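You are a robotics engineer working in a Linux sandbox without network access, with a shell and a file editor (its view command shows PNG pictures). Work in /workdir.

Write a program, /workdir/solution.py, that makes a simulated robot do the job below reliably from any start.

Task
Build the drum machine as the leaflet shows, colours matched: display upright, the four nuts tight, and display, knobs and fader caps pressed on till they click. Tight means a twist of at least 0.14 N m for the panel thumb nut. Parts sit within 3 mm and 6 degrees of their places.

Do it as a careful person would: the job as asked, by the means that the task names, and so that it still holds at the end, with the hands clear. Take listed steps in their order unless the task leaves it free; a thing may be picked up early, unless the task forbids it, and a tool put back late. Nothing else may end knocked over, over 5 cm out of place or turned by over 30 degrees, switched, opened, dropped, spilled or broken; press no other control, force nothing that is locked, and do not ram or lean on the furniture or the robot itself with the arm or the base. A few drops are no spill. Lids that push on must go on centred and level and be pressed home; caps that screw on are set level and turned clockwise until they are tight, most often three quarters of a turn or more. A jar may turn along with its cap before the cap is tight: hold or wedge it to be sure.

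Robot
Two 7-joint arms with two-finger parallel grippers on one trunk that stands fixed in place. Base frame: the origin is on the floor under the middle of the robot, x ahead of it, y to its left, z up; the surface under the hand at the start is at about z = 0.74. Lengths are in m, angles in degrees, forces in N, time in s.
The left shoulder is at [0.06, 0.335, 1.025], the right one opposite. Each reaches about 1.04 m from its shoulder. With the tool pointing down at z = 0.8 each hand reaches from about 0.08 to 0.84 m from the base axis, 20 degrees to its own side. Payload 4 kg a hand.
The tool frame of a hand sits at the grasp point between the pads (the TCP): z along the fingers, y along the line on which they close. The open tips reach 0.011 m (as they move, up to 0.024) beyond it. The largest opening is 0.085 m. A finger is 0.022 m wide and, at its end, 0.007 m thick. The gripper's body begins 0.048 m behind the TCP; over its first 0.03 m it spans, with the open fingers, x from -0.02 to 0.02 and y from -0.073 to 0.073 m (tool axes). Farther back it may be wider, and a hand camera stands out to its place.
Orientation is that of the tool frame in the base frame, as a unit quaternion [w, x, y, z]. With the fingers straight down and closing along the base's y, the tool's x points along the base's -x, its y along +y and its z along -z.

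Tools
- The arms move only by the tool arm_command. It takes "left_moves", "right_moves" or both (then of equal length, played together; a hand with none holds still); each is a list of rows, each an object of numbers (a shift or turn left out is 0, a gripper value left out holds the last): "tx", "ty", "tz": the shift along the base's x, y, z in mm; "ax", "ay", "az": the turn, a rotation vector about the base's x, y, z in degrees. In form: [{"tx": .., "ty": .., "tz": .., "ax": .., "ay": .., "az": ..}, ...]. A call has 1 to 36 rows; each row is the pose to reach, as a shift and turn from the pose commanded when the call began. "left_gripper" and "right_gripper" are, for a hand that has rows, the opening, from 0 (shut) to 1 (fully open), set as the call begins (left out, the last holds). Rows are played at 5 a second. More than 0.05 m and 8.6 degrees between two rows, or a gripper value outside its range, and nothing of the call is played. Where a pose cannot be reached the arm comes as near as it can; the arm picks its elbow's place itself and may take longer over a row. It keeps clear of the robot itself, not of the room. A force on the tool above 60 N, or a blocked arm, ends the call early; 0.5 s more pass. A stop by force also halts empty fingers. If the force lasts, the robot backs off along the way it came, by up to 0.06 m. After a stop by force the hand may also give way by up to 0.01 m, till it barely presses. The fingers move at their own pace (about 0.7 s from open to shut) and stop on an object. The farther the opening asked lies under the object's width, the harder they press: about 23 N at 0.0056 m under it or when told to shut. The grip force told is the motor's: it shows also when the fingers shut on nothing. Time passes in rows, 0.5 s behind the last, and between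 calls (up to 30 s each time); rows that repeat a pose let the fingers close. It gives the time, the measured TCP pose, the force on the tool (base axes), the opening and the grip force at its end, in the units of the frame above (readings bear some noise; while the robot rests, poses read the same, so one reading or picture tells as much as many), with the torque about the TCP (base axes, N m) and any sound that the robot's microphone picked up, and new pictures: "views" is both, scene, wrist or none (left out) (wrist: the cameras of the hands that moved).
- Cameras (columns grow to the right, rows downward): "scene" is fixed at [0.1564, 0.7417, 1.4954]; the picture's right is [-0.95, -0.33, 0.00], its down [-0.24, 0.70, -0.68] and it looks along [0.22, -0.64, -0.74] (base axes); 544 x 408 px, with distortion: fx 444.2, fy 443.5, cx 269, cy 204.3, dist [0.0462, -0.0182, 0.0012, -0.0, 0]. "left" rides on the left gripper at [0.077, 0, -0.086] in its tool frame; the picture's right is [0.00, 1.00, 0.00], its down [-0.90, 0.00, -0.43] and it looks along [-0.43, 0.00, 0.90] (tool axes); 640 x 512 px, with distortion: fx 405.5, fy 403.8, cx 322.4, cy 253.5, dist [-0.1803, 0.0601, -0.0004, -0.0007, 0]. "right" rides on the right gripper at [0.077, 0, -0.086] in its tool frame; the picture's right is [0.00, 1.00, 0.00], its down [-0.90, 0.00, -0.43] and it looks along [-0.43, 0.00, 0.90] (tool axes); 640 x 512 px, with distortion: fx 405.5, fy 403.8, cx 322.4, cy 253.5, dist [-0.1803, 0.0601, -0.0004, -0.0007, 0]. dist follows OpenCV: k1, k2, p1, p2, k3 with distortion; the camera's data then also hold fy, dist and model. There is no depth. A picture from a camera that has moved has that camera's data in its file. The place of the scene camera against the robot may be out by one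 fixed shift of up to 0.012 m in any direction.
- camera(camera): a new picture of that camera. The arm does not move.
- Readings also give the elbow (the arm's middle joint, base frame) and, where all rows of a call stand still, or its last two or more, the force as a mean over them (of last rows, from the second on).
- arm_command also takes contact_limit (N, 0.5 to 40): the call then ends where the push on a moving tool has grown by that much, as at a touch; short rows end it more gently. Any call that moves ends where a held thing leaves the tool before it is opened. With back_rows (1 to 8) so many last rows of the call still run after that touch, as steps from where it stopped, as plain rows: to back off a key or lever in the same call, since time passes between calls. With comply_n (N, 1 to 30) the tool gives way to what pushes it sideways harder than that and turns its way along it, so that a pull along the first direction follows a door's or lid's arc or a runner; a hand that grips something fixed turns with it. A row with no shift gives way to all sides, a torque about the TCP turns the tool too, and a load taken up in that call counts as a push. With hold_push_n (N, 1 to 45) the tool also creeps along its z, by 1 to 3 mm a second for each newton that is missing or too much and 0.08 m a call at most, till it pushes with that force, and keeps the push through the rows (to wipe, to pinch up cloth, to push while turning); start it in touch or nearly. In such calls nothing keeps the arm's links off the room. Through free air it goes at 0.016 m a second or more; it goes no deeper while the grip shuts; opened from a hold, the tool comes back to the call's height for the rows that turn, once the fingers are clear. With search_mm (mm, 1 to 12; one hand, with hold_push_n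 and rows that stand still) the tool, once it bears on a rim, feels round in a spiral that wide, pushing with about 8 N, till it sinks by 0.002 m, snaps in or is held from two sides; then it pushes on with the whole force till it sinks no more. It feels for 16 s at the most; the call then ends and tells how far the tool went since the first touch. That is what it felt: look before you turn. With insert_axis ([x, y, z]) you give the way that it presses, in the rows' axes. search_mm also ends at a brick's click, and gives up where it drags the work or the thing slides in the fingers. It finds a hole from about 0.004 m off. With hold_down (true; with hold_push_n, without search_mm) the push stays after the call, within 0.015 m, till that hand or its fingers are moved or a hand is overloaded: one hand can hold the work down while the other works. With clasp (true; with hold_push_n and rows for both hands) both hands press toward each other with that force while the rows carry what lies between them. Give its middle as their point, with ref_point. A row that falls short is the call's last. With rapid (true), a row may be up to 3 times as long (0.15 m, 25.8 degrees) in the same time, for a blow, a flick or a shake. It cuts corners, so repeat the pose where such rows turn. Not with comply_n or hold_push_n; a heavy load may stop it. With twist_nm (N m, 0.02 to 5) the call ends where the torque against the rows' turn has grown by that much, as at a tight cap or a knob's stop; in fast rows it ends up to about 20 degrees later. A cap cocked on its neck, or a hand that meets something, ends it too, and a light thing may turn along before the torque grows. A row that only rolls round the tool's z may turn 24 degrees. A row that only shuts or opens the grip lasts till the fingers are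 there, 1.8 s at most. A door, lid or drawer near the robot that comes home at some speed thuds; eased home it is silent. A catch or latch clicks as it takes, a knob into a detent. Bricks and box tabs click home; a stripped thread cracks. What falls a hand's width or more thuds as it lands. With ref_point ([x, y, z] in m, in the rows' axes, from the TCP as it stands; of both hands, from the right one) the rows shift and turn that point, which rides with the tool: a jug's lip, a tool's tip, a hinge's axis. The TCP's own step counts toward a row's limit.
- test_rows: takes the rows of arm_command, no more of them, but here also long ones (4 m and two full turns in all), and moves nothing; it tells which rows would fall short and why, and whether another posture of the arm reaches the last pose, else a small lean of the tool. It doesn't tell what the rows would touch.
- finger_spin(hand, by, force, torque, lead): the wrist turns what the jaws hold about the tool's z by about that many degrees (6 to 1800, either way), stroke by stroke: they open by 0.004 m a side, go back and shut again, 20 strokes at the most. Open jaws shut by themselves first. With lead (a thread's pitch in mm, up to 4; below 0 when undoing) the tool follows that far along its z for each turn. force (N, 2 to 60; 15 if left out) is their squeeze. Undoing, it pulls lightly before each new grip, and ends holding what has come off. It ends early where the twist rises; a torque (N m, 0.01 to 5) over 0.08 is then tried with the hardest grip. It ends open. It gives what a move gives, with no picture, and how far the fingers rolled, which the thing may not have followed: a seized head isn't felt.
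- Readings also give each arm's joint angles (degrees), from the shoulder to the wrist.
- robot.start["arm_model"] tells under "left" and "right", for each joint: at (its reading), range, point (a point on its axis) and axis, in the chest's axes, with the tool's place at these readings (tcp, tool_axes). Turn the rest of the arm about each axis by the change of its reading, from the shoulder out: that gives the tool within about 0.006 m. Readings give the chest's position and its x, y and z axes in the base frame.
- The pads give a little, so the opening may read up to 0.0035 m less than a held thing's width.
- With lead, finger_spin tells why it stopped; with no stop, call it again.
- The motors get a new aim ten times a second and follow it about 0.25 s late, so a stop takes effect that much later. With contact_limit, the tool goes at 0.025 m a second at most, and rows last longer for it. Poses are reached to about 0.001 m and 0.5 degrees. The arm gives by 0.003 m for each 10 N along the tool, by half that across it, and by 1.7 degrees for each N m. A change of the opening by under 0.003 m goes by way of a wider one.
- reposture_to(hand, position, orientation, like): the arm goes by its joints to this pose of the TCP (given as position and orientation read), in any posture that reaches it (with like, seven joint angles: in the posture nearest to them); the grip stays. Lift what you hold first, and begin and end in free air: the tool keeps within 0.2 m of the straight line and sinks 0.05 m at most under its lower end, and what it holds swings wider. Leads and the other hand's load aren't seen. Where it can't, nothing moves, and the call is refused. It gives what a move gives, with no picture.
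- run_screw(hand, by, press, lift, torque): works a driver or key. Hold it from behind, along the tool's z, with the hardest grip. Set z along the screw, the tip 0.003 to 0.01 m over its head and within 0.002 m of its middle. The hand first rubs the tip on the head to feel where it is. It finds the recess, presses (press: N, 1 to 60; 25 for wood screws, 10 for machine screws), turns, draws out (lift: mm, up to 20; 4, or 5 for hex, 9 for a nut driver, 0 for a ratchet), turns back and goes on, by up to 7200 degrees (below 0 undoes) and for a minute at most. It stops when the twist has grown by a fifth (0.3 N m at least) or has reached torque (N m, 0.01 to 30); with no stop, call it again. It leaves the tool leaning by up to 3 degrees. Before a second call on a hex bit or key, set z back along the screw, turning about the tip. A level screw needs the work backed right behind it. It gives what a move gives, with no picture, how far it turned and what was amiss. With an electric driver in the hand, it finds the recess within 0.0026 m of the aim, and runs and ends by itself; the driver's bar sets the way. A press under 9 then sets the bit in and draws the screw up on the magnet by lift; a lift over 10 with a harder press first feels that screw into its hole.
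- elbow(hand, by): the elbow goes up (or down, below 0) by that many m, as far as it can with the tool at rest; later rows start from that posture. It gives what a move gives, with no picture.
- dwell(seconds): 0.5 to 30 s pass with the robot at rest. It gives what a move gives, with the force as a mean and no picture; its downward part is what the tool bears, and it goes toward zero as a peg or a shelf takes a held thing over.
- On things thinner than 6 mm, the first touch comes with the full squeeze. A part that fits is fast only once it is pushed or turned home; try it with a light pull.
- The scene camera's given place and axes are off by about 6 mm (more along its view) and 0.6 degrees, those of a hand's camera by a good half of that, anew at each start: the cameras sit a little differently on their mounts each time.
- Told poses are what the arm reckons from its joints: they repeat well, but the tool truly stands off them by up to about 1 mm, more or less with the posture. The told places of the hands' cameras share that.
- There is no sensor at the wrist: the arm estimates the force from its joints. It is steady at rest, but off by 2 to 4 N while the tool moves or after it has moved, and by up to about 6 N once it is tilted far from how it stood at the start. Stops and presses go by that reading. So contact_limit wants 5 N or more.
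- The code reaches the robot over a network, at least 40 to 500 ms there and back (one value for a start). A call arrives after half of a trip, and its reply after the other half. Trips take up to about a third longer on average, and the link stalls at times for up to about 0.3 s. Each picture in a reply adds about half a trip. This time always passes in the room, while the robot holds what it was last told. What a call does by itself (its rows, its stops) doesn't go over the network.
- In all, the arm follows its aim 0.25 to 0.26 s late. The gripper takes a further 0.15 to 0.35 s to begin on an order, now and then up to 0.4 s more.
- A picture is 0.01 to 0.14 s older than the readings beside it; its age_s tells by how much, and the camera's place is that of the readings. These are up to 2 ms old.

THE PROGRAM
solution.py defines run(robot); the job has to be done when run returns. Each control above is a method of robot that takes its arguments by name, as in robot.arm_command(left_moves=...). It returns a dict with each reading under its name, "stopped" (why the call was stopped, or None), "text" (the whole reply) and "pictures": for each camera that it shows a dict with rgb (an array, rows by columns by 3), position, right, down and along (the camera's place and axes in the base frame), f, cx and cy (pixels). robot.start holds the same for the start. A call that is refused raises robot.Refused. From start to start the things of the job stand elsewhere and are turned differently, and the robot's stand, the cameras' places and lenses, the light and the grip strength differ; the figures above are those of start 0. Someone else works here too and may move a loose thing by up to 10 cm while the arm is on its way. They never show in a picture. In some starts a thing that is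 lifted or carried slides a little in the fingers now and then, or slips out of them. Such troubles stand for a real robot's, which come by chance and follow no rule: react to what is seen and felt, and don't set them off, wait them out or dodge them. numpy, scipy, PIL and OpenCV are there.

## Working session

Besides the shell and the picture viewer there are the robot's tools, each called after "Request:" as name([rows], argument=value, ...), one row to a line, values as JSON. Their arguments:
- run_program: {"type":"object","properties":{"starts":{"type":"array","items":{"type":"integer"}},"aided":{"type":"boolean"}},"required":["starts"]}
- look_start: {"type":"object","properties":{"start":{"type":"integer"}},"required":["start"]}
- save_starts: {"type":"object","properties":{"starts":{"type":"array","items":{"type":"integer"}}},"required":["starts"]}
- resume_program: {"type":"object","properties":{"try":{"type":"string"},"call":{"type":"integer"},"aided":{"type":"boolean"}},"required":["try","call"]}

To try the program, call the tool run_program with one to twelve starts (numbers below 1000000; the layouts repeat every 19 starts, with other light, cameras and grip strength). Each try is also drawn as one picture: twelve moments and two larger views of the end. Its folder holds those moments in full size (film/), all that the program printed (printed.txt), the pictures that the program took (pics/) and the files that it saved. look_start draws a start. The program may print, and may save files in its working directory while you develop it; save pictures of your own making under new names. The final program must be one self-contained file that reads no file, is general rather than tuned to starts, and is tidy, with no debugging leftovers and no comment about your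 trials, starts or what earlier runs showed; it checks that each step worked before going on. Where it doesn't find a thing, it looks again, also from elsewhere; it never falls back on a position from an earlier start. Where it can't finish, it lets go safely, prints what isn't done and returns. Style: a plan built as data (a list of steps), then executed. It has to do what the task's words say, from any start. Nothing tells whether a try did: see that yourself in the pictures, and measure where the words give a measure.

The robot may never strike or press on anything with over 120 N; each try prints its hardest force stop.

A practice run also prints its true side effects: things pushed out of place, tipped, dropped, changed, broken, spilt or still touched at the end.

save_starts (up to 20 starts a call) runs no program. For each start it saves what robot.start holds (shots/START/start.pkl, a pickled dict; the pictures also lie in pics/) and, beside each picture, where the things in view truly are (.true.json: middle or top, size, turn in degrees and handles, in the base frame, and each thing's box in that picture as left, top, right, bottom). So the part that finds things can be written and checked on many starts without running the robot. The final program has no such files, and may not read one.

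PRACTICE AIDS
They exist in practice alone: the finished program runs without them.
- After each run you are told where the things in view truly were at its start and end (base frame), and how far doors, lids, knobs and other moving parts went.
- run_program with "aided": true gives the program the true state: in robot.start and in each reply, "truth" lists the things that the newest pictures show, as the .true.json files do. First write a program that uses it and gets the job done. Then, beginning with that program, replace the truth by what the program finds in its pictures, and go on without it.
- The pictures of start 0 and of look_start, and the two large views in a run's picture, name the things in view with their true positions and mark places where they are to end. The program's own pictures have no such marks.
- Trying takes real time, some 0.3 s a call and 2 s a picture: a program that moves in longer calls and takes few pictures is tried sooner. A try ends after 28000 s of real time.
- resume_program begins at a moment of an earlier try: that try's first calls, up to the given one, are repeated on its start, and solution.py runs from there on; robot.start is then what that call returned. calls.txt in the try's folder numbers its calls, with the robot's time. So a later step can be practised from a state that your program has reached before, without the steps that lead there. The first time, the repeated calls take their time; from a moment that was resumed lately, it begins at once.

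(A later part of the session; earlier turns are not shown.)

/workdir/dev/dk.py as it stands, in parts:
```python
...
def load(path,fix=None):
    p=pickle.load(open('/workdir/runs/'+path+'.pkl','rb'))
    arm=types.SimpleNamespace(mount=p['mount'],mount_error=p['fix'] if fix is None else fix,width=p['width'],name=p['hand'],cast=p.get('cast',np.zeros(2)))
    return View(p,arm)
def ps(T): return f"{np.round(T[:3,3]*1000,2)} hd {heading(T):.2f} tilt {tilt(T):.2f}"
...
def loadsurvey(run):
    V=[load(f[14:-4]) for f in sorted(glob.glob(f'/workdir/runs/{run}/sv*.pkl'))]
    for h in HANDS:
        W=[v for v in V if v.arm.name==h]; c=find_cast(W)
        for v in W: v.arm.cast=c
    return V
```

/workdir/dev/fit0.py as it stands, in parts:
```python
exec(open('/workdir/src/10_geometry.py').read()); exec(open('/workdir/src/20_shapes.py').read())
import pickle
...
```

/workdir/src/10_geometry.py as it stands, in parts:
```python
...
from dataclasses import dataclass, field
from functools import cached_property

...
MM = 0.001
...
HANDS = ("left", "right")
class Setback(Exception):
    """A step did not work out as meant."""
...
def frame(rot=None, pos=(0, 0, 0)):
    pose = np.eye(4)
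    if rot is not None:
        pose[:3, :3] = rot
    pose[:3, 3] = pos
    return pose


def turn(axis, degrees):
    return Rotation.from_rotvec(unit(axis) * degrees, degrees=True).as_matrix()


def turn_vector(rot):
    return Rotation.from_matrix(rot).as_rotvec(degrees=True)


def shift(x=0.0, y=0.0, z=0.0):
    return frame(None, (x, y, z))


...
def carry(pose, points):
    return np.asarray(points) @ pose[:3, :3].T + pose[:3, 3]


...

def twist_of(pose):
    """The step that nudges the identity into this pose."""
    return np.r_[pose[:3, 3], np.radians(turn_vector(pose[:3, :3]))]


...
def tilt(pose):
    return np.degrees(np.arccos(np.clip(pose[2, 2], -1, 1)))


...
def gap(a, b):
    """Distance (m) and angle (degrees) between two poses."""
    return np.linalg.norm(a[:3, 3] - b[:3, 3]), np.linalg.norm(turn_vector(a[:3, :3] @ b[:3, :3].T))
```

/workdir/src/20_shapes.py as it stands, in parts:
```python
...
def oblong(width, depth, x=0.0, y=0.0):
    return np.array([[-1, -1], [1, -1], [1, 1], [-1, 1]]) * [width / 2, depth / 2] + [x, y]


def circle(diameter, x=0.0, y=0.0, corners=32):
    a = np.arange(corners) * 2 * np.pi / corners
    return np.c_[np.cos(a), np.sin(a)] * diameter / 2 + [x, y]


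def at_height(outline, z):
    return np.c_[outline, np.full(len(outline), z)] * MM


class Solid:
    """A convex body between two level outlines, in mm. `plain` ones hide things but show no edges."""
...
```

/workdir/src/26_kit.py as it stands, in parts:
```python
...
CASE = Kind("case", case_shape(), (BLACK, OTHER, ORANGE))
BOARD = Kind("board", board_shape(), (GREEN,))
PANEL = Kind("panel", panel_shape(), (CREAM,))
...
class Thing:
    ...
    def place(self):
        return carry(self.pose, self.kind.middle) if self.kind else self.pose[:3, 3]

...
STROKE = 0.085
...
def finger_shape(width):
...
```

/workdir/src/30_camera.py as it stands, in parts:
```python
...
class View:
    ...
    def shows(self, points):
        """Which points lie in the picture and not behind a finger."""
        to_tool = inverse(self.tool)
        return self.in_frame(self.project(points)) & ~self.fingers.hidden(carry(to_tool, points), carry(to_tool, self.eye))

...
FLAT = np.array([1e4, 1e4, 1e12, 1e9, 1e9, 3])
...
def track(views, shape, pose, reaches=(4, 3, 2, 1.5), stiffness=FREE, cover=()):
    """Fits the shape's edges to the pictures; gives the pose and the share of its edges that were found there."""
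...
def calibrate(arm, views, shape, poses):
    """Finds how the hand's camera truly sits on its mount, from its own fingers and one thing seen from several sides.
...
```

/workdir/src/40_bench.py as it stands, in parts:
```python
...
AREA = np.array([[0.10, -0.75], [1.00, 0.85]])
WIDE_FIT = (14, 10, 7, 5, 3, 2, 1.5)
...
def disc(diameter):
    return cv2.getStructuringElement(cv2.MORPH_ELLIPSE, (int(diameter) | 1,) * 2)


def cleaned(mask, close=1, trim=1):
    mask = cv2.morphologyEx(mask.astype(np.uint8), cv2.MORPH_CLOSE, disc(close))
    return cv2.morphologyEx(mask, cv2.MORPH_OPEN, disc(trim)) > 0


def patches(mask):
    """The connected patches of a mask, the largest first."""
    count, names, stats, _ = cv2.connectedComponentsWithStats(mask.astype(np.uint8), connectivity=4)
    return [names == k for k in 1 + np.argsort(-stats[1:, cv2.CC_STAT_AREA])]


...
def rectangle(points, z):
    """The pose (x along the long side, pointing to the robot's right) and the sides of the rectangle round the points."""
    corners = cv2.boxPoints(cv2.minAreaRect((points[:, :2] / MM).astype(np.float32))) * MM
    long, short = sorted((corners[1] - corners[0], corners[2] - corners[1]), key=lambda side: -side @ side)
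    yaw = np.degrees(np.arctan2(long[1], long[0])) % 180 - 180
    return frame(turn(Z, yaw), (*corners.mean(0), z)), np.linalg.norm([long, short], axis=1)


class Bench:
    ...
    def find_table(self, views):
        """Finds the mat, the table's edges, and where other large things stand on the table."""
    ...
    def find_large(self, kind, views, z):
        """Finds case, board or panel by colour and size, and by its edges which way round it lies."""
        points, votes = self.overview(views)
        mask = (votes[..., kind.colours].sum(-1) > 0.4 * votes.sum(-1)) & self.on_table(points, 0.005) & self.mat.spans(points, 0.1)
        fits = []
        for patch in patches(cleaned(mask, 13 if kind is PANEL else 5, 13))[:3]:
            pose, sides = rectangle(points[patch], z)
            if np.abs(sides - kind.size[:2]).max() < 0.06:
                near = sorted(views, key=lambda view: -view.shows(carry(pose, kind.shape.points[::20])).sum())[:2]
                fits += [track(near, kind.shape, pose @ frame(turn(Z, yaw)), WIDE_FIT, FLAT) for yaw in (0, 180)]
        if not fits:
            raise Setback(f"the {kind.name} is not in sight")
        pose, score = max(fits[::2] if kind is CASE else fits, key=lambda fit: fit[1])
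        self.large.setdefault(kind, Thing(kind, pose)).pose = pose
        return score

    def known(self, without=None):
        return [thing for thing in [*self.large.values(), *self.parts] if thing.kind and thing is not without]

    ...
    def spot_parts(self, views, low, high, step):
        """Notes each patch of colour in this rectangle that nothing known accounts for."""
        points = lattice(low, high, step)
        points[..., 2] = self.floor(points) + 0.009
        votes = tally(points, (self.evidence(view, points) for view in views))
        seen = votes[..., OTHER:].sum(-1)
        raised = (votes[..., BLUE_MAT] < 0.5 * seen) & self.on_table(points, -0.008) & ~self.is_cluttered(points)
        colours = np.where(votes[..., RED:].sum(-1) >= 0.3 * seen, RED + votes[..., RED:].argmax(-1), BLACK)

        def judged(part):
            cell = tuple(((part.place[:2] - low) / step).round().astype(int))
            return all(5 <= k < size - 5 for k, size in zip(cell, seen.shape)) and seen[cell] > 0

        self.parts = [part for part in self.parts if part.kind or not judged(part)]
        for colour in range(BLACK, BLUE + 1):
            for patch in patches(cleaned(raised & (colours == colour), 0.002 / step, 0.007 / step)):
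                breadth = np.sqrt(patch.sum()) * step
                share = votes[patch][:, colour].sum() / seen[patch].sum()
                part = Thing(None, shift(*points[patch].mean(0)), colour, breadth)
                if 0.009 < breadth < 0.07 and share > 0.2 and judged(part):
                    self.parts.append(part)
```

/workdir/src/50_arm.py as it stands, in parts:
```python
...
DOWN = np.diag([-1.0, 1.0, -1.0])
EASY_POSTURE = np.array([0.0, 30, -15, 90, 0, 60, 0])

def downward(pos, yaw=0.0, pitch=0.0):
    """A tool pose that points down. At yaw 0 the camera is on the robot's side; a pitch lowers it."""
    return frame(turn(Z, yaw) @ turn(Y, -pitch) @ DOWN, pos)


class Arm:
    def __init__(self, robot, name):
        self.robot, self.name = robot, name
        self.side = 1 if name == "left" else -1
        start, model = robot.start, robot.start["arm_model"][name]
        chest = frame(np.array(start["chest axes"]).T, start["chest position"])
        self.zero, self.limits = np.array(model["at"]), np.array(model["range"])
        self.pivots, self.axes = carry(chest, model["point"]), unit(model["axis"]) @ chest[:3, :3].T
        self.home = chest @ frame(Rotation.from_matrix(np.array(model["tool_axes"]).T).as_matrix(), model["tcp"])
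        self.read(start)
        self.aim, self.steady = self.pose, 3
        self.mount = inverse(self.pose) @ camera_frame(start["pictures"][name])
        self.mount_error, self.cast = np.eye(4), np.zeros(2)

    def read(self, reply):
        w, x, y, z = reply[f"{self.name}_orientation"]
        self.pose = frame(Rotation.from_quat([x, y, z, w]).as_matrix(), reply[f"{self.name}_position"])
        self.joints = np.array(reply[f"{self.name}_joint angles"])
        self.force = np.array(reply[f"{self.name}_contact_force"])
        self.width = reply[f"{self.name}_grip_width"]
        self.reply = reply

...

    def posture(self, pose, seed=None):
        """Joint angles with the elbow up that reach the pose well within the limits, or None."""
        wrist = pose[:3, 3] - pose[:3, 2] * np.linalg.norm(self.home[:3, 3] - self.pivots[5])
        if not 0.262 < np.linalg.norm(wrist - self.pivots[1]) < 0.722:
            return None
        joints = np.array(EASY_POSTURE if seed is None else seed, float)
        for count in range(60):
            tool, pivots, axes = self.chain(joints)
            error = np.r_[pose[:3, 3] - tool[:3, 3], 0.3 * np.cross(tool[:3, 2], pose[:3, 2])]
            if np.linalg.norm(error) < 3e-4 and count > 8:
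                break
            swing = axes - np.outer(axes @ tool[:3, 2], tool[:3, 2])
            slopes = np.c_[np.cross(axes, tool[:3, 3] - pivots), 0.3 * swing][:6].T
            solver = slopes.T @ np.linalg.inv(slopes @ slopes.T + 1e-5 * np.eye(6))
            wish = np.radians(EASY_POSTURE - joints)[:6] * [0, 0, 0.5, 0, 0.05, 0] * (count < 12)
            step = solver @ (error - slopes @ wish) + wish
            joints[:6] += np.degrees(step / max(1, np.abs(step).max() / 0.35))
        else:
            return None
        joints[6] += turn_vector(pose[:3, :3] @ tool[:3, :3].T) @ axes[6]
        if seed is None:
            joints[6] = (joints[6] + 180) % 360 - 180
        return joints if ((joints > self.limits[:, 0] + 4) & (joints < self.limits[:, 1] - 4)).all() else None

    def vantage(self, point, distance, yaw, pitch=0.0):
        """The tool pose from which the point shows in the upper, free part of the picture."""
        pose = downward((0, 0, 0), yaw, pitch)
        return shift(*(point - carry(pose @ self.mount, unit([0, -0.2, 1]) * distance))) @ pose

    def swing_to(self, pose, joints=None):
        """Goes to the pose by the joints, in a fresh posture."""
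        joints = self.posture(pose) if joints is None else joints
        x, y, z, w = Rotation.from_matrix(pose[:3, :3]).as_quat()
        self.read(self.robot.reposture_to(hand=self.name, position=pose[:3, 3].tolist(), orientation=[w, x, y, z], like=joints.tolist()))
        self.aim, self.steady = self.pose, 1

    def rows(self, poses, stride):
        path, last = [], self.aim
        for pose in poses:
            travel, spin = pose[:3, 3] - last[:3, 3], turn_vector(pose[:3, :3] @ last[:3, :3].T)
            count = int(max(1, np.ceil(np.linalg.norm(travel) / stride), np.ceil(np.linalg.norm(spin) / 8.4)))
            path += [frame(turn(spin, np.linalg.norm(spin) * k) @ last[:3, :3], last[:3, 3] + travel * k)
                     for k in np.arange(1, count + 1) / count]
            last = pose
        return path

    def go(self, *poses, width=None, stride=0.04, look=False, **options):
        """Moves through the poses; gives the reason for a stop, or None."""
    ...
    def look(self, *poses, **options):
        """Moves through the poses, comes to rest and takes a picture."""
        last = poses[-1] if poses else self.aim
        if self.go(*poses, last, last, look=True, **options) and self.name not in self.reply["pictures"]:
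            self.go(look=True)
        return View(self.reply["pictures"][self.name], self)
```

View /workdir/view/a.png

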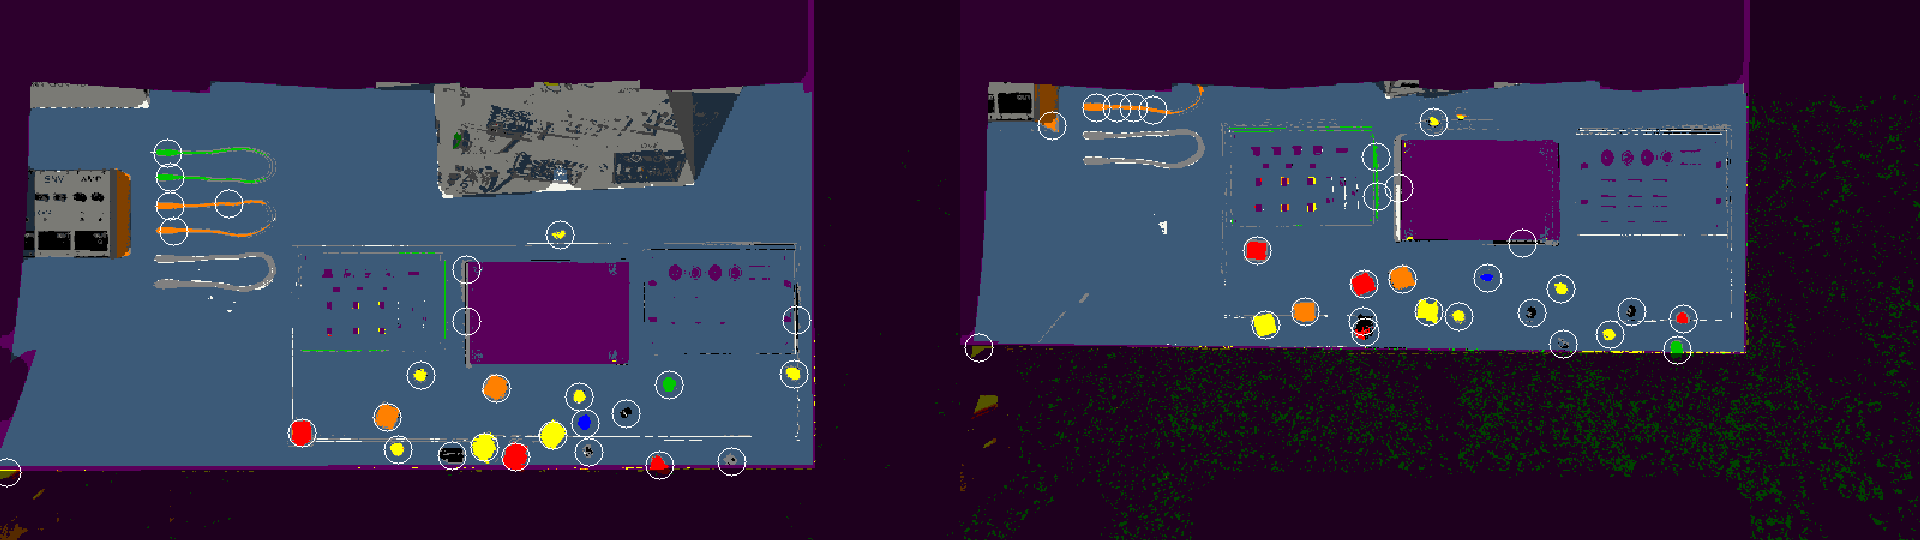

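```bash
cd /workdir && python3 - <<'E'
s=open('/workdir/src/40_bench.py').read()
a=s.index("        fits = []\n        for patch in patches(cleaned(mask, 13"); b=s.index("    def known(")
s=s[:a]+'''        best, score = None, 0.35
        for patch in patches(cleaned(mask, 13 if kind is PANEL else 5, 13))[:3]:
            pose, sides = rectangle(points[patch], z)
            view = max(views, key=lambda view: view.shows(carry(pose, kind.shape.points[::20])).sum())
            for x, y, yaw in itertools.product((0, -0.007, 0.007), (0, -0.007, 0.007), (0,) if kind is CASE else (0, 180)):
                if score < 0.62 and np.abs(sides - kind.size[:2]).max() < 0.06:
                    fit = track([view], kind.shape, pose @ frame(turn(Z, yaw), (x, y, 0)), WIDE_FIT[2:], FLAT)
                    best, score = fit if fit[1] > score else (best, score)
        if best is None:
            raise Setback(f"the {kind.name} is not in sight")
        self.large.setdefault(kind, Thing(kind, best)).pose = best
        return score

'''+s[b:]
s=s.replace('''                part = Thing(None, shift(*points[patch].mean(0)), colour, breadth)
                if 0.009 < breadth < 0.07 and share > 0.2 and judged(part):''','''                part = Thing(None, shift(*points[patch].mean(0)), colour, breadth)
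                long, short = rectangle(points[patch], 0)[1]
                if 0.009 < breadth < 0.07 and long < 3 * short and share > 0.2 and judged(part):''')
open('/workdir/src/40_bench.py','w').write(s)

s=open('/workdir/src/26_kit.py').read()
s+='''

HAND_BODY = [Solid(oblong(40, 146), -78, -48), Solid(circle(76, corners=12), -125, -78), Solid(oblong(25, 40, -40.5, 0), -122, -80),
             Solid(oblong(62, 46, 66, 0), -115, -80), Solid(oblong(128, 96, 16, 0), -180, -125), Solid(circle(92, corners=12), -310, -180)]


def skin(solids, spacing):
    """Points all over these solids."""
    found = []
    for solid in solids:
        low, high = solid.corners.min(0), solid.corners.max(0)
        axes = [np.linspace(a, b, 2 + int((b - a) / spacing)) for a, b in zip(low, high)]
        points = np.stack(np.meshgrid(*axes), -1).reshape(-1, 3)
        depth = solid.depth(points)
        found += [solid.corners, points[(depth > -1e-6) & (depth < spacing / 2)]]
    return np.concatenate(found)


BODY_SKIN = skin(HAND_BODY, 0.014)


@cache
def finger_skins(millimetres):
    """Close points on the finger ends, and wider ones on the links and the hand behind them."""
    solids = finger_shape(millimetres * MM).solids
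    return skin(solids[:3] + solids[4:7], 0.0035), np.r_[skin([solids[3], solids[7]], 0.014), BODY_SKIN]
'''
open('/workdir/src/26_kit.py','w').write(s)
s=open('/workdir/src/10_geometry.py').read()
s=s.replace("from functools import cached_property","from functools import cache, cached_property")
open('/workdir/src/10_geometry.py','w').write(s)

s=open('/workdir/src/50_arm.py').read()
s=s.replace('''        self.read(start)
''','''        self.shoulder, self.length = self.pivots[1], np.linalg.norm(self.home[:3, 3] - self.pivots[5])
        self.read(start)
''')
s=s.replace('''        wrist = pose[:3, 3] - pose[:3, 2] * np.linalg.norm(self.home[:3, 3] - self.pivots[5])
        if not 0.262 < np.linalg.norm(wrist - self.pivots[1]) < 0.722:
''','''        if not 0.262 < np.linalg.norm(self.stretch(pose)) < 0.722:
''')
s=s.replace('''    def posture(self''','''    def stretch(self, pose):
        """The way from the shoulder to the wrist."""
        return pose[..., :3, 3] - pose[..., :3, 2] * self.length - self.shoulder

    def facing(self, point):
        """The yaw that puts the camera on the far side of this point, with the wrist in the middle of its range."""
        return np.degrees(np.arctan2(point[1] - self.shoulder[1], point[0] - self.shoulder[0])) + 180

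    def overhead(self, pose, z):
        """The pose raised to this height and drawn to where the arm is at ease."""
        raised = shift(z=max(0.0, z - pose[2, 3])) @ pose
        way = self.stretch(raised)
        radius, most = np.linalg.norm(way[:2]), np.sqrt(max(0.12, 0.69 ** 2 - way[2] ** 2))
        return shift(*way[:2] * (np.clip(radius, 0.29, most) / radius - 1)) @ raised

    def posture(self''')
open('/workdir/src/50_arm.py','w').write(s)
E
cat > src/45_relief.py <<'E'


# ---------------------------------------------------------------- room for the hand

class Relief:
    """The height of all that is known, seen from above, with a cell for each mm."""

    def __init__(self, bench, without=None):
        size = tuple(((AREA[1] - AREA[0]) / MM).round().astype(int)[::-1])
        slope = 2 * bench.STEP * cv2.distanceTransform(bench.clutter.astype(np.uint8), cv2.DIST_L2, 3)
        self.heights = bench.table + cv2.resize(np.where(bench.clutter, np.minimum(0.02 + slope, 0.3), 0), size).astype(np.float32)
        things = [bench.mat, *bench.rests, *bench.known(without)]
        bodies = [carry(thing.pose, solid.corners) for thing in things for solid in thing.kind.shape.solids]
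        for part in bench.parts:
            if part.kind is None and part is not without:
                bodies.append(at_height(circle(1.3 * part.breadth / MM + 4), 14) + part.place)
        for corners in sorted(bodies, key=lambda corners: corners[:, 2].max()):
            outline = cv2.convexHull((16 * (corners[:, 1::-1] - AREA[0, ::-1]) / MM).astype(np.int32))
            cv2.fillConvexPoly(self.heights, outline, float(corners[:, 2].max()), shift=4)
        self.close, self.wide = cv2.dilate(self.heights, disc(3)), cv2.dilate(self.heights, disc(15))

    def under(self, points, heights):
        cells = np.clip(((points[..., :2] - AREA[0]) / MM).round().astype(int), 0, np.array(heights.shape) - 1)
        return heights[cells[..., 0], cells[..., 1]]

    def clearance(self, tool, width):
        """How far the hand stays over everything at this pose and opening."""
        fingers, body = (carry(tool, points) for points in finger_skins(round(width / MM)))
        return min((fingers[:, 2] - self.under(fingers, self.close)).min(), (body[:, 2] - self.under(body, self.wide)).min() - 0.004)
E
cat > src/60_rig.py <<'E'


# ---------------------------------------------------------------- looking round

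class Rig:
    """Both arms at the bench: getting about, and looking."""

    def __init__(self, robot):
        self.robot, self.bench = robot, Bench()
        self.arms = [Arm(robot, name) for name in HANDS]
        self.parked = set()

    @property
    def high(self):
        return self.bench.table + 0.15

    def nearest_arms(self, point):
        return sorted(self.arms, key=lambda arm: abs(np.linalg.norm((point - arm.shoulder)[:2]) - 0.45))

    def rise(self, arm):
        if arm.aim[2, 3] < self.high - 0.005:
            arm.go(shift(z=0.04) @ arm.aim, arm.overhead(arm.aim, self.high))

    def park(self, arm):
        if arm not in self.parked:
            self.rise(arm)
            arm.swing_to(downward((0.28, 0.55 * arm.side, self.bench.table + 0.31), 120 * arm.side))
            self.parked.add(arm)

    def travel(self, arm, pose):
        """Takes the empty hand to a place over the pose, with the other arm out of the way."""
        for other in self.arms:
            if other is not arm:
                self.park(other)
        self.parked.discard(arm)
        self.rise(arm)
        arm.swing_to(arm.overhead(pose, self.high))

    def survey(self, offset=(0.0, 0.0)):
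        """Pictures of the whole working area from high up."""
        views = []
        for arm in self.arms:
            for x, y in ((0.66, 0.14), (0.36, 0.14), (0.36, 0.43), (0.66, 0.43)):
                point = np.array([x + offset[0], arm.side * y + offset[1], self.bench.table])
                pose = arm.vantage(point, 0.43, 180, 0 if x < 0.5 else -20)
                self.travel(arm, pose)
                views.append(arm.look(pose, width=STROKE))
        return views

    def outlooks(self, arm, point, distance, rolls, relief):
        """Poses that differ by a roll of the wrist and show the point from as many sides, or None."""
        for lean, extra in itertools.product((0, -10, 10, -20, 20, -30, 30, -40), (0, 0.02, 0.04, 0.07)):
            middle = downward(point, arm.facing(point), lean) @ shift(z=-distance - extra)
            poses = [middle @ frame(turn(Z, roll)) for roll in rolls]
            if all(relief.clearance(pose, STROKE) > 0.012 and arm.posture(pose) is not None for pose in poses):
                return poses
        return None

    def look_round(self, point, distance, rolls, arms=None):
        relief = Relief(self.bench)
        for arm in arms or self.nearest_arms(point):
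            poses = self.outlooks(arm, point, distance, rolls, relief)
            if poses:
                if gap(arm.aim, poses[0])[0] > 0.01 or arm in self.parked:
                    self.travel(arm, poses[0])
                return [arm.look(*arm.roll_to(pose), width=STROKE) for pose in poses]
        raise Setback("no hand can look at that place")

    def tune_camera(self, arm, thing):
        """Calibrates the arm's camera on the board or the panel."""
        point, views = thing.pose[:3, 3], []
        for roll, distance, pitch in ((-135, 0.14, 0), (-70, 0.12, 15), (0, 0.14, -12), (70, 0.10, 0), (135, 0.13, 15), (0, 0.08, 0)):
            for lean in (0, -10, -20, -30):
                pose = downward(point, arm.facing(point), lean) @ frame(turn(Z, roll) @ turn(Y, -pitch)) @ shift(z=-distance)
                if arm.posture(pose) is not None:
                    if not views:
                        self.travel(arm, pose)
                    views.append(arm.look(*arm.roll_to(pose)))
                    break
        fits = [track([view], thing.kind.shape, thing.pose, (28, 20) + WIDE_FIT) for view in views]
        good = [(view, pose) for view, (pose, score) in zip(views, fits) if score > 0.55]
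        if len(good) < 3:
            raise Setback(f"the {thing.kind.name} is not where it was")
        thing.pose, score = calibrate(arm, [view for view, _ in good], thing.kind.shape, [pose for _, pose in good])
        return views, score, [f[1] for f in fits]
E
python3 - <<'E'
s=open('/workdir/src/50_arm.py').read()
s=s.replace('''    def rows(self, poses, stride):''','''    def roll_to(self, pose):
        """Waypoints to the pose that go the way round for which the wrist has room."""
        goal = self.posture(pose)
        if goal is None or abs(goal[6] - self.joints[6]) < 120:
            return [pose]
        roll = goal[6] - self.joints[6]
        unrolled = pose @ frame(turn(Z, -ROLL_SENSE * roll))
        return [blend(self.aim, unrolled, k) @ frame(turn(Z, ROLL_SENSE * roll * k)) for k in (1 / 3, 2 / 3)] + [pose]

    def rows(self, poses, stride):''')
a=s.index("            travel, spin = pose[:3, 3] - last"); b=s.index("            last = pose")
s=s[:a]+'''            distance, angle = gap(last, pose)
            only_roll = distance < 1e-4 and last[:3, 2] @ pose[:3, 2] > 1 - 1e-7
            count = int(max(1, np.ceil(distance / stride), np.ceil(angle / (20 if only_roll else 8.4))))
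            path += [blend(last, pose, (k + 1) / count) for k in range(count)]
'''+s[b:]
s=s.replace("EASY_POSTURE = ","ROLL_SENSE = 1\nEASY_POSTURE = ",1)
open('/workdir/src/50_arm.py','w').write(s)
s=open('/workdir/src/10_geometry.py').read()
s=s.replace('''def twist_of(pose):''','''def blend(a, b, share):
    spin = turn_vector(b[:3, :3] @ a[:3, :3].T)
    return frame(turn(spin, np.linalg.norm(spin) * share) @ a[:3, :3], a[:3, 3] + (b[:3, 3] - a[:3, 3]) * share)


def twist_of(pose):''')
open('/workdir/src/10_geometry.py','w').write(s)
E
cat > /tmp/t.py <<'E'
exec(open('/workdir/dev/dk.py').read())
import time
st=pickle.load(open('/workdir/shots/0/start.pkl','rb'))
rig=Rig(types.SimpleNamespace(start=st)); L,R=rig.arms
p=downward((.5,.2,.85),180)
for a in (L,R): print(a.posture(p),a.posture(p@frame(turn(Z,30))))
print([len(x) for x in finger_skins(30)])
for run in('017_start1','017_start10'):
    V=loadsurvey(run); B=rig.bench=Bench(); B.find_table(V)
    for k,z in((BOARD,.763),(PANEL,.764),(CASE,.7487)):
        t=time.time();q=B.find_large(k,V,z); print(k.name,ps(B.large[k].pose),round(q,2),round(time.time()-t,1))
    B.spot_parts(V,*AREA,.002); t=time.time(); rel=Relief(B); print(time.time()-t)
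    for part in B.parts:
        a=rig.nearest_arms(part.place)[0]; t=time.time(); o=rig.outlooks(a,part.place,.05,(-120,0,120),rel)
        print(part.place.round(2)[:2],a.name[0],o and (round(180-tilt(o[1])),round(np.linalg.norm(o[1][:3,3]-part.place),2)),end='; ')
    print()
E
python3 /tmp/t.py
```

```text
[  6.920741    34.40348629 -14.04303925  99.88883966  10.80801339
  47.0285328  -25.96755802] [  6.920741    34.40348629 -14.04303925  99.88883966  10.80801339
  47.0285328    4.03244198]
[ 46.57562683  64.8779615  -14.21529955  34.58206444  12.99737506
  81.45102001 -54.70661925] [ 46.57562683  64.8779615  -14.21529955  34.58206444  12.99737506
  81.45102001 -84.70661925]
[940, 892]
board [496.86 228.68 763.  ] hd -90.03 tilt 0.00 0.75 0.2
panel [ 497.66 -349.65  764.  ] hd -90.12 tilt 0.00 0.88 0.4
case [477.18 -60.03 748.7 ] hd -90.04 tilt 0.00 0.56 0.7
0.020712614059448242
[0.24 0.1 ] r (0, np.float64(0.05)); [ 0.25 -0.13] l (0, np.float64(0.05)); [ 0.31 -0.19] l (0, np.float64(0.05)); [ 0.23 -0.37] r (10, np.float64(0.09)); [ 0.24 -0.01] l (0, np.float64(0.05)); [0.28 0.35] l (0, np.float64(0.12)); [ 0.22 -0.25] l (0, np.float64(0.05)); [0.31 0.2 ] r (0, np.float64(0.05)); [0.35 0.02] r (0, np.float64(0.05)); [0.25 0.04] r (0, np.float64(0.05)); [ 0.28 -0.07] l (0, np.float64(0.05)); [ 0.38 -0.47] r (0, np.float64(0.05)); [0.25 0.19] r (0, np.float64(0.05)); [ 0.34 -0.12] l (0, np.float64(0.05)); [0.37 0.15] l (0, np.float64(0.05)); [ 0.61 -0.08] r (0, np.float64(0.05)); [0.21 0.84] l (0, np.float64(0.05)); [ 0.36 -0.27] r (0, np.float64(0.05)); [ 0.3  -0.12] l (0, np.float64(0.05)); 
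board [703.78 281.57 763.  ] hd -89.70 tilt 0.00 0.79 0.2
panel [ 693.07 -302.34  764.  ] hd -89.75 tilt 0.00 0.93 0.4
case [686.94 -13.12 748.7 ] hd -89.51 tilt 0.00 0.6 0.7
0.01776909828186035
[0.46 0.18] l (0, np.float64(0.05)); [ 0.43 -0.16] r (0, np.float64(0.05)); [ 0.48 -0.1 ] r (0, np.float64(0.05)); [ 0.48 -0.27] r (0, np.float64(0.05)); [0.53 0.18] l (0, np.float64(0.05)); [0.58 0.36] l (0, np.float64(0.05)); [0.45 0.17] l (0, np.float64(0.05)); [ 0.47 -0.35] r (0, np.float64(0.05)); [0.54 0.11] l (0, np.float64(0.05)); [0.48 0.27] l (0, np.float64(0.05)); [0.79 0.7 ] l (20, np.float64(0.07)); [0.82 0.59] l (20, np.float64(0.05)); [0.46 0.34] l (0, np.float64(0.05)); [0.48 0.07] l (0, np.float64(0.05)); [0.47 0.02] l (0, np.float64(0.05)); [ 0.52 -0.15] r (0, np.float64(0.05)); [ 0.44 -0.23] r (0, np.float64(0.05)); [0.8  0.06] l (20, np.float64(0.09)); [ 0.42 -0.34] r (0, np.float64(0.05)); [ 0.54 -0.03] r (0, np.float64(0.05)); 
```

```bash
cd /workdir && ls && ls src dev && wc -l src/*.py
```

```text
__pycache__
dev
pics
runs
shots
solution.py
src
start0
view
dev:
build.sh
cal0.py
cl_fix0.pkl
cr_fix0.pkl
devkit.py
dims.py
dims1.py
dims2.py
dims3.py
dims4.py
dims5.py
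dk.py
exp1.py
exp2.py
exp3.py
exp4.py
exp5.py
exp6.py
exp7.py
expbase.py
fit0.py
geo.py
lib0.py
mont.py
montage.py
t_ik.py
tab.py

src:
10_geometry.py
20_shapes.py
24_colour.py
26_kit.py
30_camera.py
40_bench.py
45_relief.py
50_arm.py
60_rig.py
   82 src/10_geometry.py
   90 src/20_shapes.py
   46 src/24_colour.py
  160 src/26_kit.py
  182 src/30_camera.py
  157 src/40_bench.py
   29 src/45_relief.py
  150 src/50_arm.py
   85 src/60_rig.py
  981 total
```

```bash
cd /workdir && cat src/10_geometry.py src/20_shapes.py src/24_colour.py
```

```text
import itertools
from dataclasses import dataclass, field
from functools import cache, cached_property

import cv2
import numpy as np
from scipy.spatial.transform import Rotation

MM = 0.001
X, Y, Z = np.eye(3)
HANDS = ("left", "right")


class Setback(Exception):
    """A step did not work out as meant."""


# ---------------------------------------------------------------- frames

def unit(v):
    v = np.asarray(v, float)
    return v / (np.linalg.norm(v, axis=-1, keepdims=True) + 1e-12)


def frame(rot=None, pos=(0, 0, 0)):
    pose = np.eye(4)
    if rot is not None:
        pose[:3, :3] = rot
    pose[:3, 3] = pos
    return pose


def turn(axis, degrees):
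    return Rotation.from_rotvec(unit(axis) * degrees, degrees=True).as_matrix()


def turn_vector(rot):
    return Rotation.from_matrix(rot).as_rotvec(degrees=True)


def shift(x=0.0, y=0.0, z=0.0):
    return frame(None, (x, y, z))


def inverse(pose):
    return frame(pose[:3, :3].T, -pose[:3, :3].T @ pose[:3, 3])


def carry(pose, points):
    return np.asarray(points) @ pose[:3, :3].T + pose[:3, 3]


def nudge(pose, step):
    """The pose moved in its own axes by a shift (m) and a rotation vector (rad)."""
    return pose @ frame(cv2.Rodrigues(np.array(step[3:6], float))[0], step[:3])


def blend(a, b, share):
    spin = turn_vector(b[:3, :3] @ a[:3, :3].T)
    return frame(turn(spin, np.linalg.norm(spin) * share) @ a[:3, :3], a[:3, 3] + (b[:3, 3] - a[:3, 3]) * share)


def twist_of(pose):
    """The step that nudges the identity into this pose."""
    return np.r_[pose[:3, 3], np.radians(turn_vector(pose[:3, :3]))]


def heading(pose):
    return np.degrees(np.arctan2(pose[1, 0] - pose[0, 1], pose[0, 0] + pose[1, 1]))


def tilt(pose):
    return np.degrees(np.arccos(np.clip(pose[2, 2], -1, 1)))


def level(pose):
    return frame(turn(Z, heading(pose)), pose[:3, 3])


def gap(a, b):
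    """Distance (m) and angle (degrees) between two poses."""
    return np.linalg.norm(a[:3, 3] - b[:3, 3]), np.linalg.norm(turn_vector(a[:3, :3] @ b[:3, :3].T))


# ---------------------------------------------------------------- shapes

def oblong(width, depth, x=0.0, y=0.0):
    return np.array([[-1, -1], [1, -1], [1, 1], [-1, 1]]) * [width / 2, depth / 2] + [x, y]


def circle(diameter, x=0.0, y=0.0, corners=32):
    a = np.arange(corners) * 2 * np.pi / corners
    return np.c_[np.cos(a), np.sin(a)] * diameter / 2 + [x, y]


def at_height(outline, z):
    return np.c_[outline, np.full(len(outline), z)] * MM


class Solid:
    """A convex body between two level outlines, in mm. `plain` ones hide things but show no edges."""

    def __init__(self, outline, bottom, top, upper=None, plain=False):
        low, high = at_height(outline, bottom), at_height(outline if upper is None else upper, top)
        low2, high2 = np.roll(low, -1, 0), np.roll(high, -1, 0)
        sides = unit(np.cross(low2 - low, high - low))
        self.corners = np.r_[low, high]
        self.centre = self.corners.mean(0)
        self.radius = np.linalg.norm(self.corners - self.centre, axis=1).max()
        self.normals = np.r_[sides, [Z, -Z]]
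        self.offsets = np.r_[(sides * low).sum(1), top * MM, -bottom * MM]
        self.edges = []
        for i in range(0 if plain else len(low)):
            self.edges += [(low[i], low2[i], sides[i], -Z, False), (high[i], high2[i], sides[i], Z, False),
                           (low[i], high[i], sides[i], sides[i - 1], len(low) > 8)]

    def depth(self, points):
        """How far the points lie inside; negative outside."""
        return (self.offsets - points @ self.normals.T).min(-1)

    def hides(self, points, eye):
        room = self.offsets - 0.00005 - points @ self.normals.T
        rate = (eye - points) @ self.normals.T
        with np.errstate(divide="ignore", invalid="ignore"):
            t = room / rate
        enter = np.where(rate < 0, t, 0).max(1)
        leave = np.where(rate > 0, t, 1).min(1)
        return (np.maximum(enter, 0) < leave) & ~((rate == 0) & (room < 0)).any(1)


class Shape:
    """Solids and flat marks, with points spread along all their edges."""

    def __init__(self, solids, marks=(), spacing=1.5):
        self.solids = solids
        self.marks = [Solid(outline + 1.5 * unit(outline - outline.mean(0)), z - 1, z, plain=True) for outline, z, _ in marks]
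        self.corners = np.concatenate([s.corners for s in solids])
        edges = [e for s in solids for e in s.edges]
        for outline, z, facing in marks:
            ring = at_height(outline, z)
            edges += [(a, b, Z * facing, Z * facing, False) for a, b in zip(ring, np.roll(ring, -1, 0))]
        rows, owed = [], 0.0
        for a, b, first, second, smooth in edges:
            share = np.linalg.norm(b - a) / (spacing * MM)
            if smooth:
                count = max(1, round(share))
            else:
                count = int(owed + share + 0.5)
                owed += share - count
            for k in range(count):
                rows.append(np.r_[a + (b - a) * (k + 0.5) / count, unit(b - a), first, second, smooth])
        rows = np.array(rows)
        self.points, self.along, self.first, self.second = (rows[:, i:i + 3] for i in (0, 3, 6, 9))
        self.smooth = rows[:, 12] > 0

    def hidden(self, points, eye, solids=None):
        hidden = np.zeros(len(points), bool)
        sight = unit(eye - points)
        for solid in solids or self.solids:
            offset = solid.centre - points
            near = np.flatnonzero(~hidden & ((offset ** 2).sum(1) - (offset * sight).sum(1) ** 2 < solid.radius ** 2))
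            if len(near):
                hidden[near] = solid.hides(points[near], eye)
        return hidden

    def visible(self, eye):
        """Indices of the edge points seen from `eye`, and which of them lie on an outline."""
        a = (self.first * (eye - self.points)).sum(1) > 0
        b = (self.second * (eye - self.points)).sum(1) > 0
        index = np.flatnonzero(np.where(self.smooth, a != b, a | b))
        index = index[~self.hidden(self.points[index], eye)]
        return index, (a != b)[index]


# ---------------------------------------------------------------- colours
# A tint is (log red/green, log blue/green); light is log green. A colour cast only shifts them.

UNSEEN, OTHER, BLUE_MAT, WOOD, CREAM, BLACK, RED, ORANGE, YELLOW, GREEN, BLUE = LABELS = range(11)
BACKDROPS = {BLUE_MAT: (-0.14, 0.10, 0.0), WOOD: (0.11, -0.28, 0.19), CREAM: (0.04, -0.13, 0.33)}
HUES = {RED: (-32, 25), ORANGE: (-68, -32), YELLOW: (-104, -68), GREEN: (-172, -112), BLUE: (95, 160)}


def tint_and_light(rgb):
    logs = np.log(cv2.GaussianBlur(rgb.astype(np.float32), (0, 0), 0.7) + 8)
    return logs[..., [0, 2]] - logs[..., 1:2], logs[..., 1]


def find_cast(views):
    """The shift of tints under which these pictures of one camera show mat, table and panel."""
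    tints = np.concatenate([tint_and_light(v.rgb)[0][v.clear & (v.rgb[..., 1] > 70) & (v.rgb.max(2) < 250)] for v in views])
    bins = np.linspace(-0.41, 0.41, 42)
    counts = [np.histogram2d(*(tints[::7] - known[:2]).T, (bins, bins))[0] for known in BACKDROPS.values()]
    votes = sum(np.sqrt(cv2.GaussianBlur(count, (0, 0), 1.2)) for count in counts)
    casts = np.stack(np.meshgrid(*[bins[1:] - 0.01] * 2, indexing="ij"), -1).reshape(-1, 2)
    return casts[np.argmax(votes.ravel() * np.exp(-0.5 * (casts ** 2).sum(1) / 0.35 ** 2))]


def balance(rgb, clear, cast):
    """Tint and light of each pixel, with the cast taken out and the lit mat at light 0."""
    tint, light = tint_and_light(rgb)
    tint -= cast
    lit = clear & (light > 4.2)
    tints, lights = tint[lit][::7], light[lit][::7]
    levels = np.concatenate([lights[np.linalg.norm(tints - known[:2], axis=1) < 0.06] - known[2] for known in BACKDROPS.values()])
    return tint, light - (np.percentile(levels, 60) if len(levels) > 300 else 4.95)


def label_colours(tint, light):
    labels = np.full(light.shape, OTHER, np.uint8)
    strength = np.linalg.norm(tint, axis=-1)
    hue = np.degrees(np.arctan2(tint[..., 1], tint[..., 0]))
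    distances = np.stack([np.linalg.norm(tint - known[:2], axis=-1) for known in BACKDROPS.values()])
    for k, (label, known) in enumerate(BACKDROPS.items()):
        labels[(distances.argmin(0) == k) & (distances[k] < 0.13) & (light > known[2] - (0.5 if label == CREAM else 1.2))] = label
    labels[(light < -1.25) | ((light < -0.3) & (np.linalg.norm(tint - [0, -0.02], axis=-1) < 0.085))] = BLACK
    for label, (low, high) in HUES.items():
        labels[(hue > low) & (hue <= high) & (strength > {BLUE: 0.34, GREEN: 0.22}.get(label, 0.52))] = label
    return labels
```

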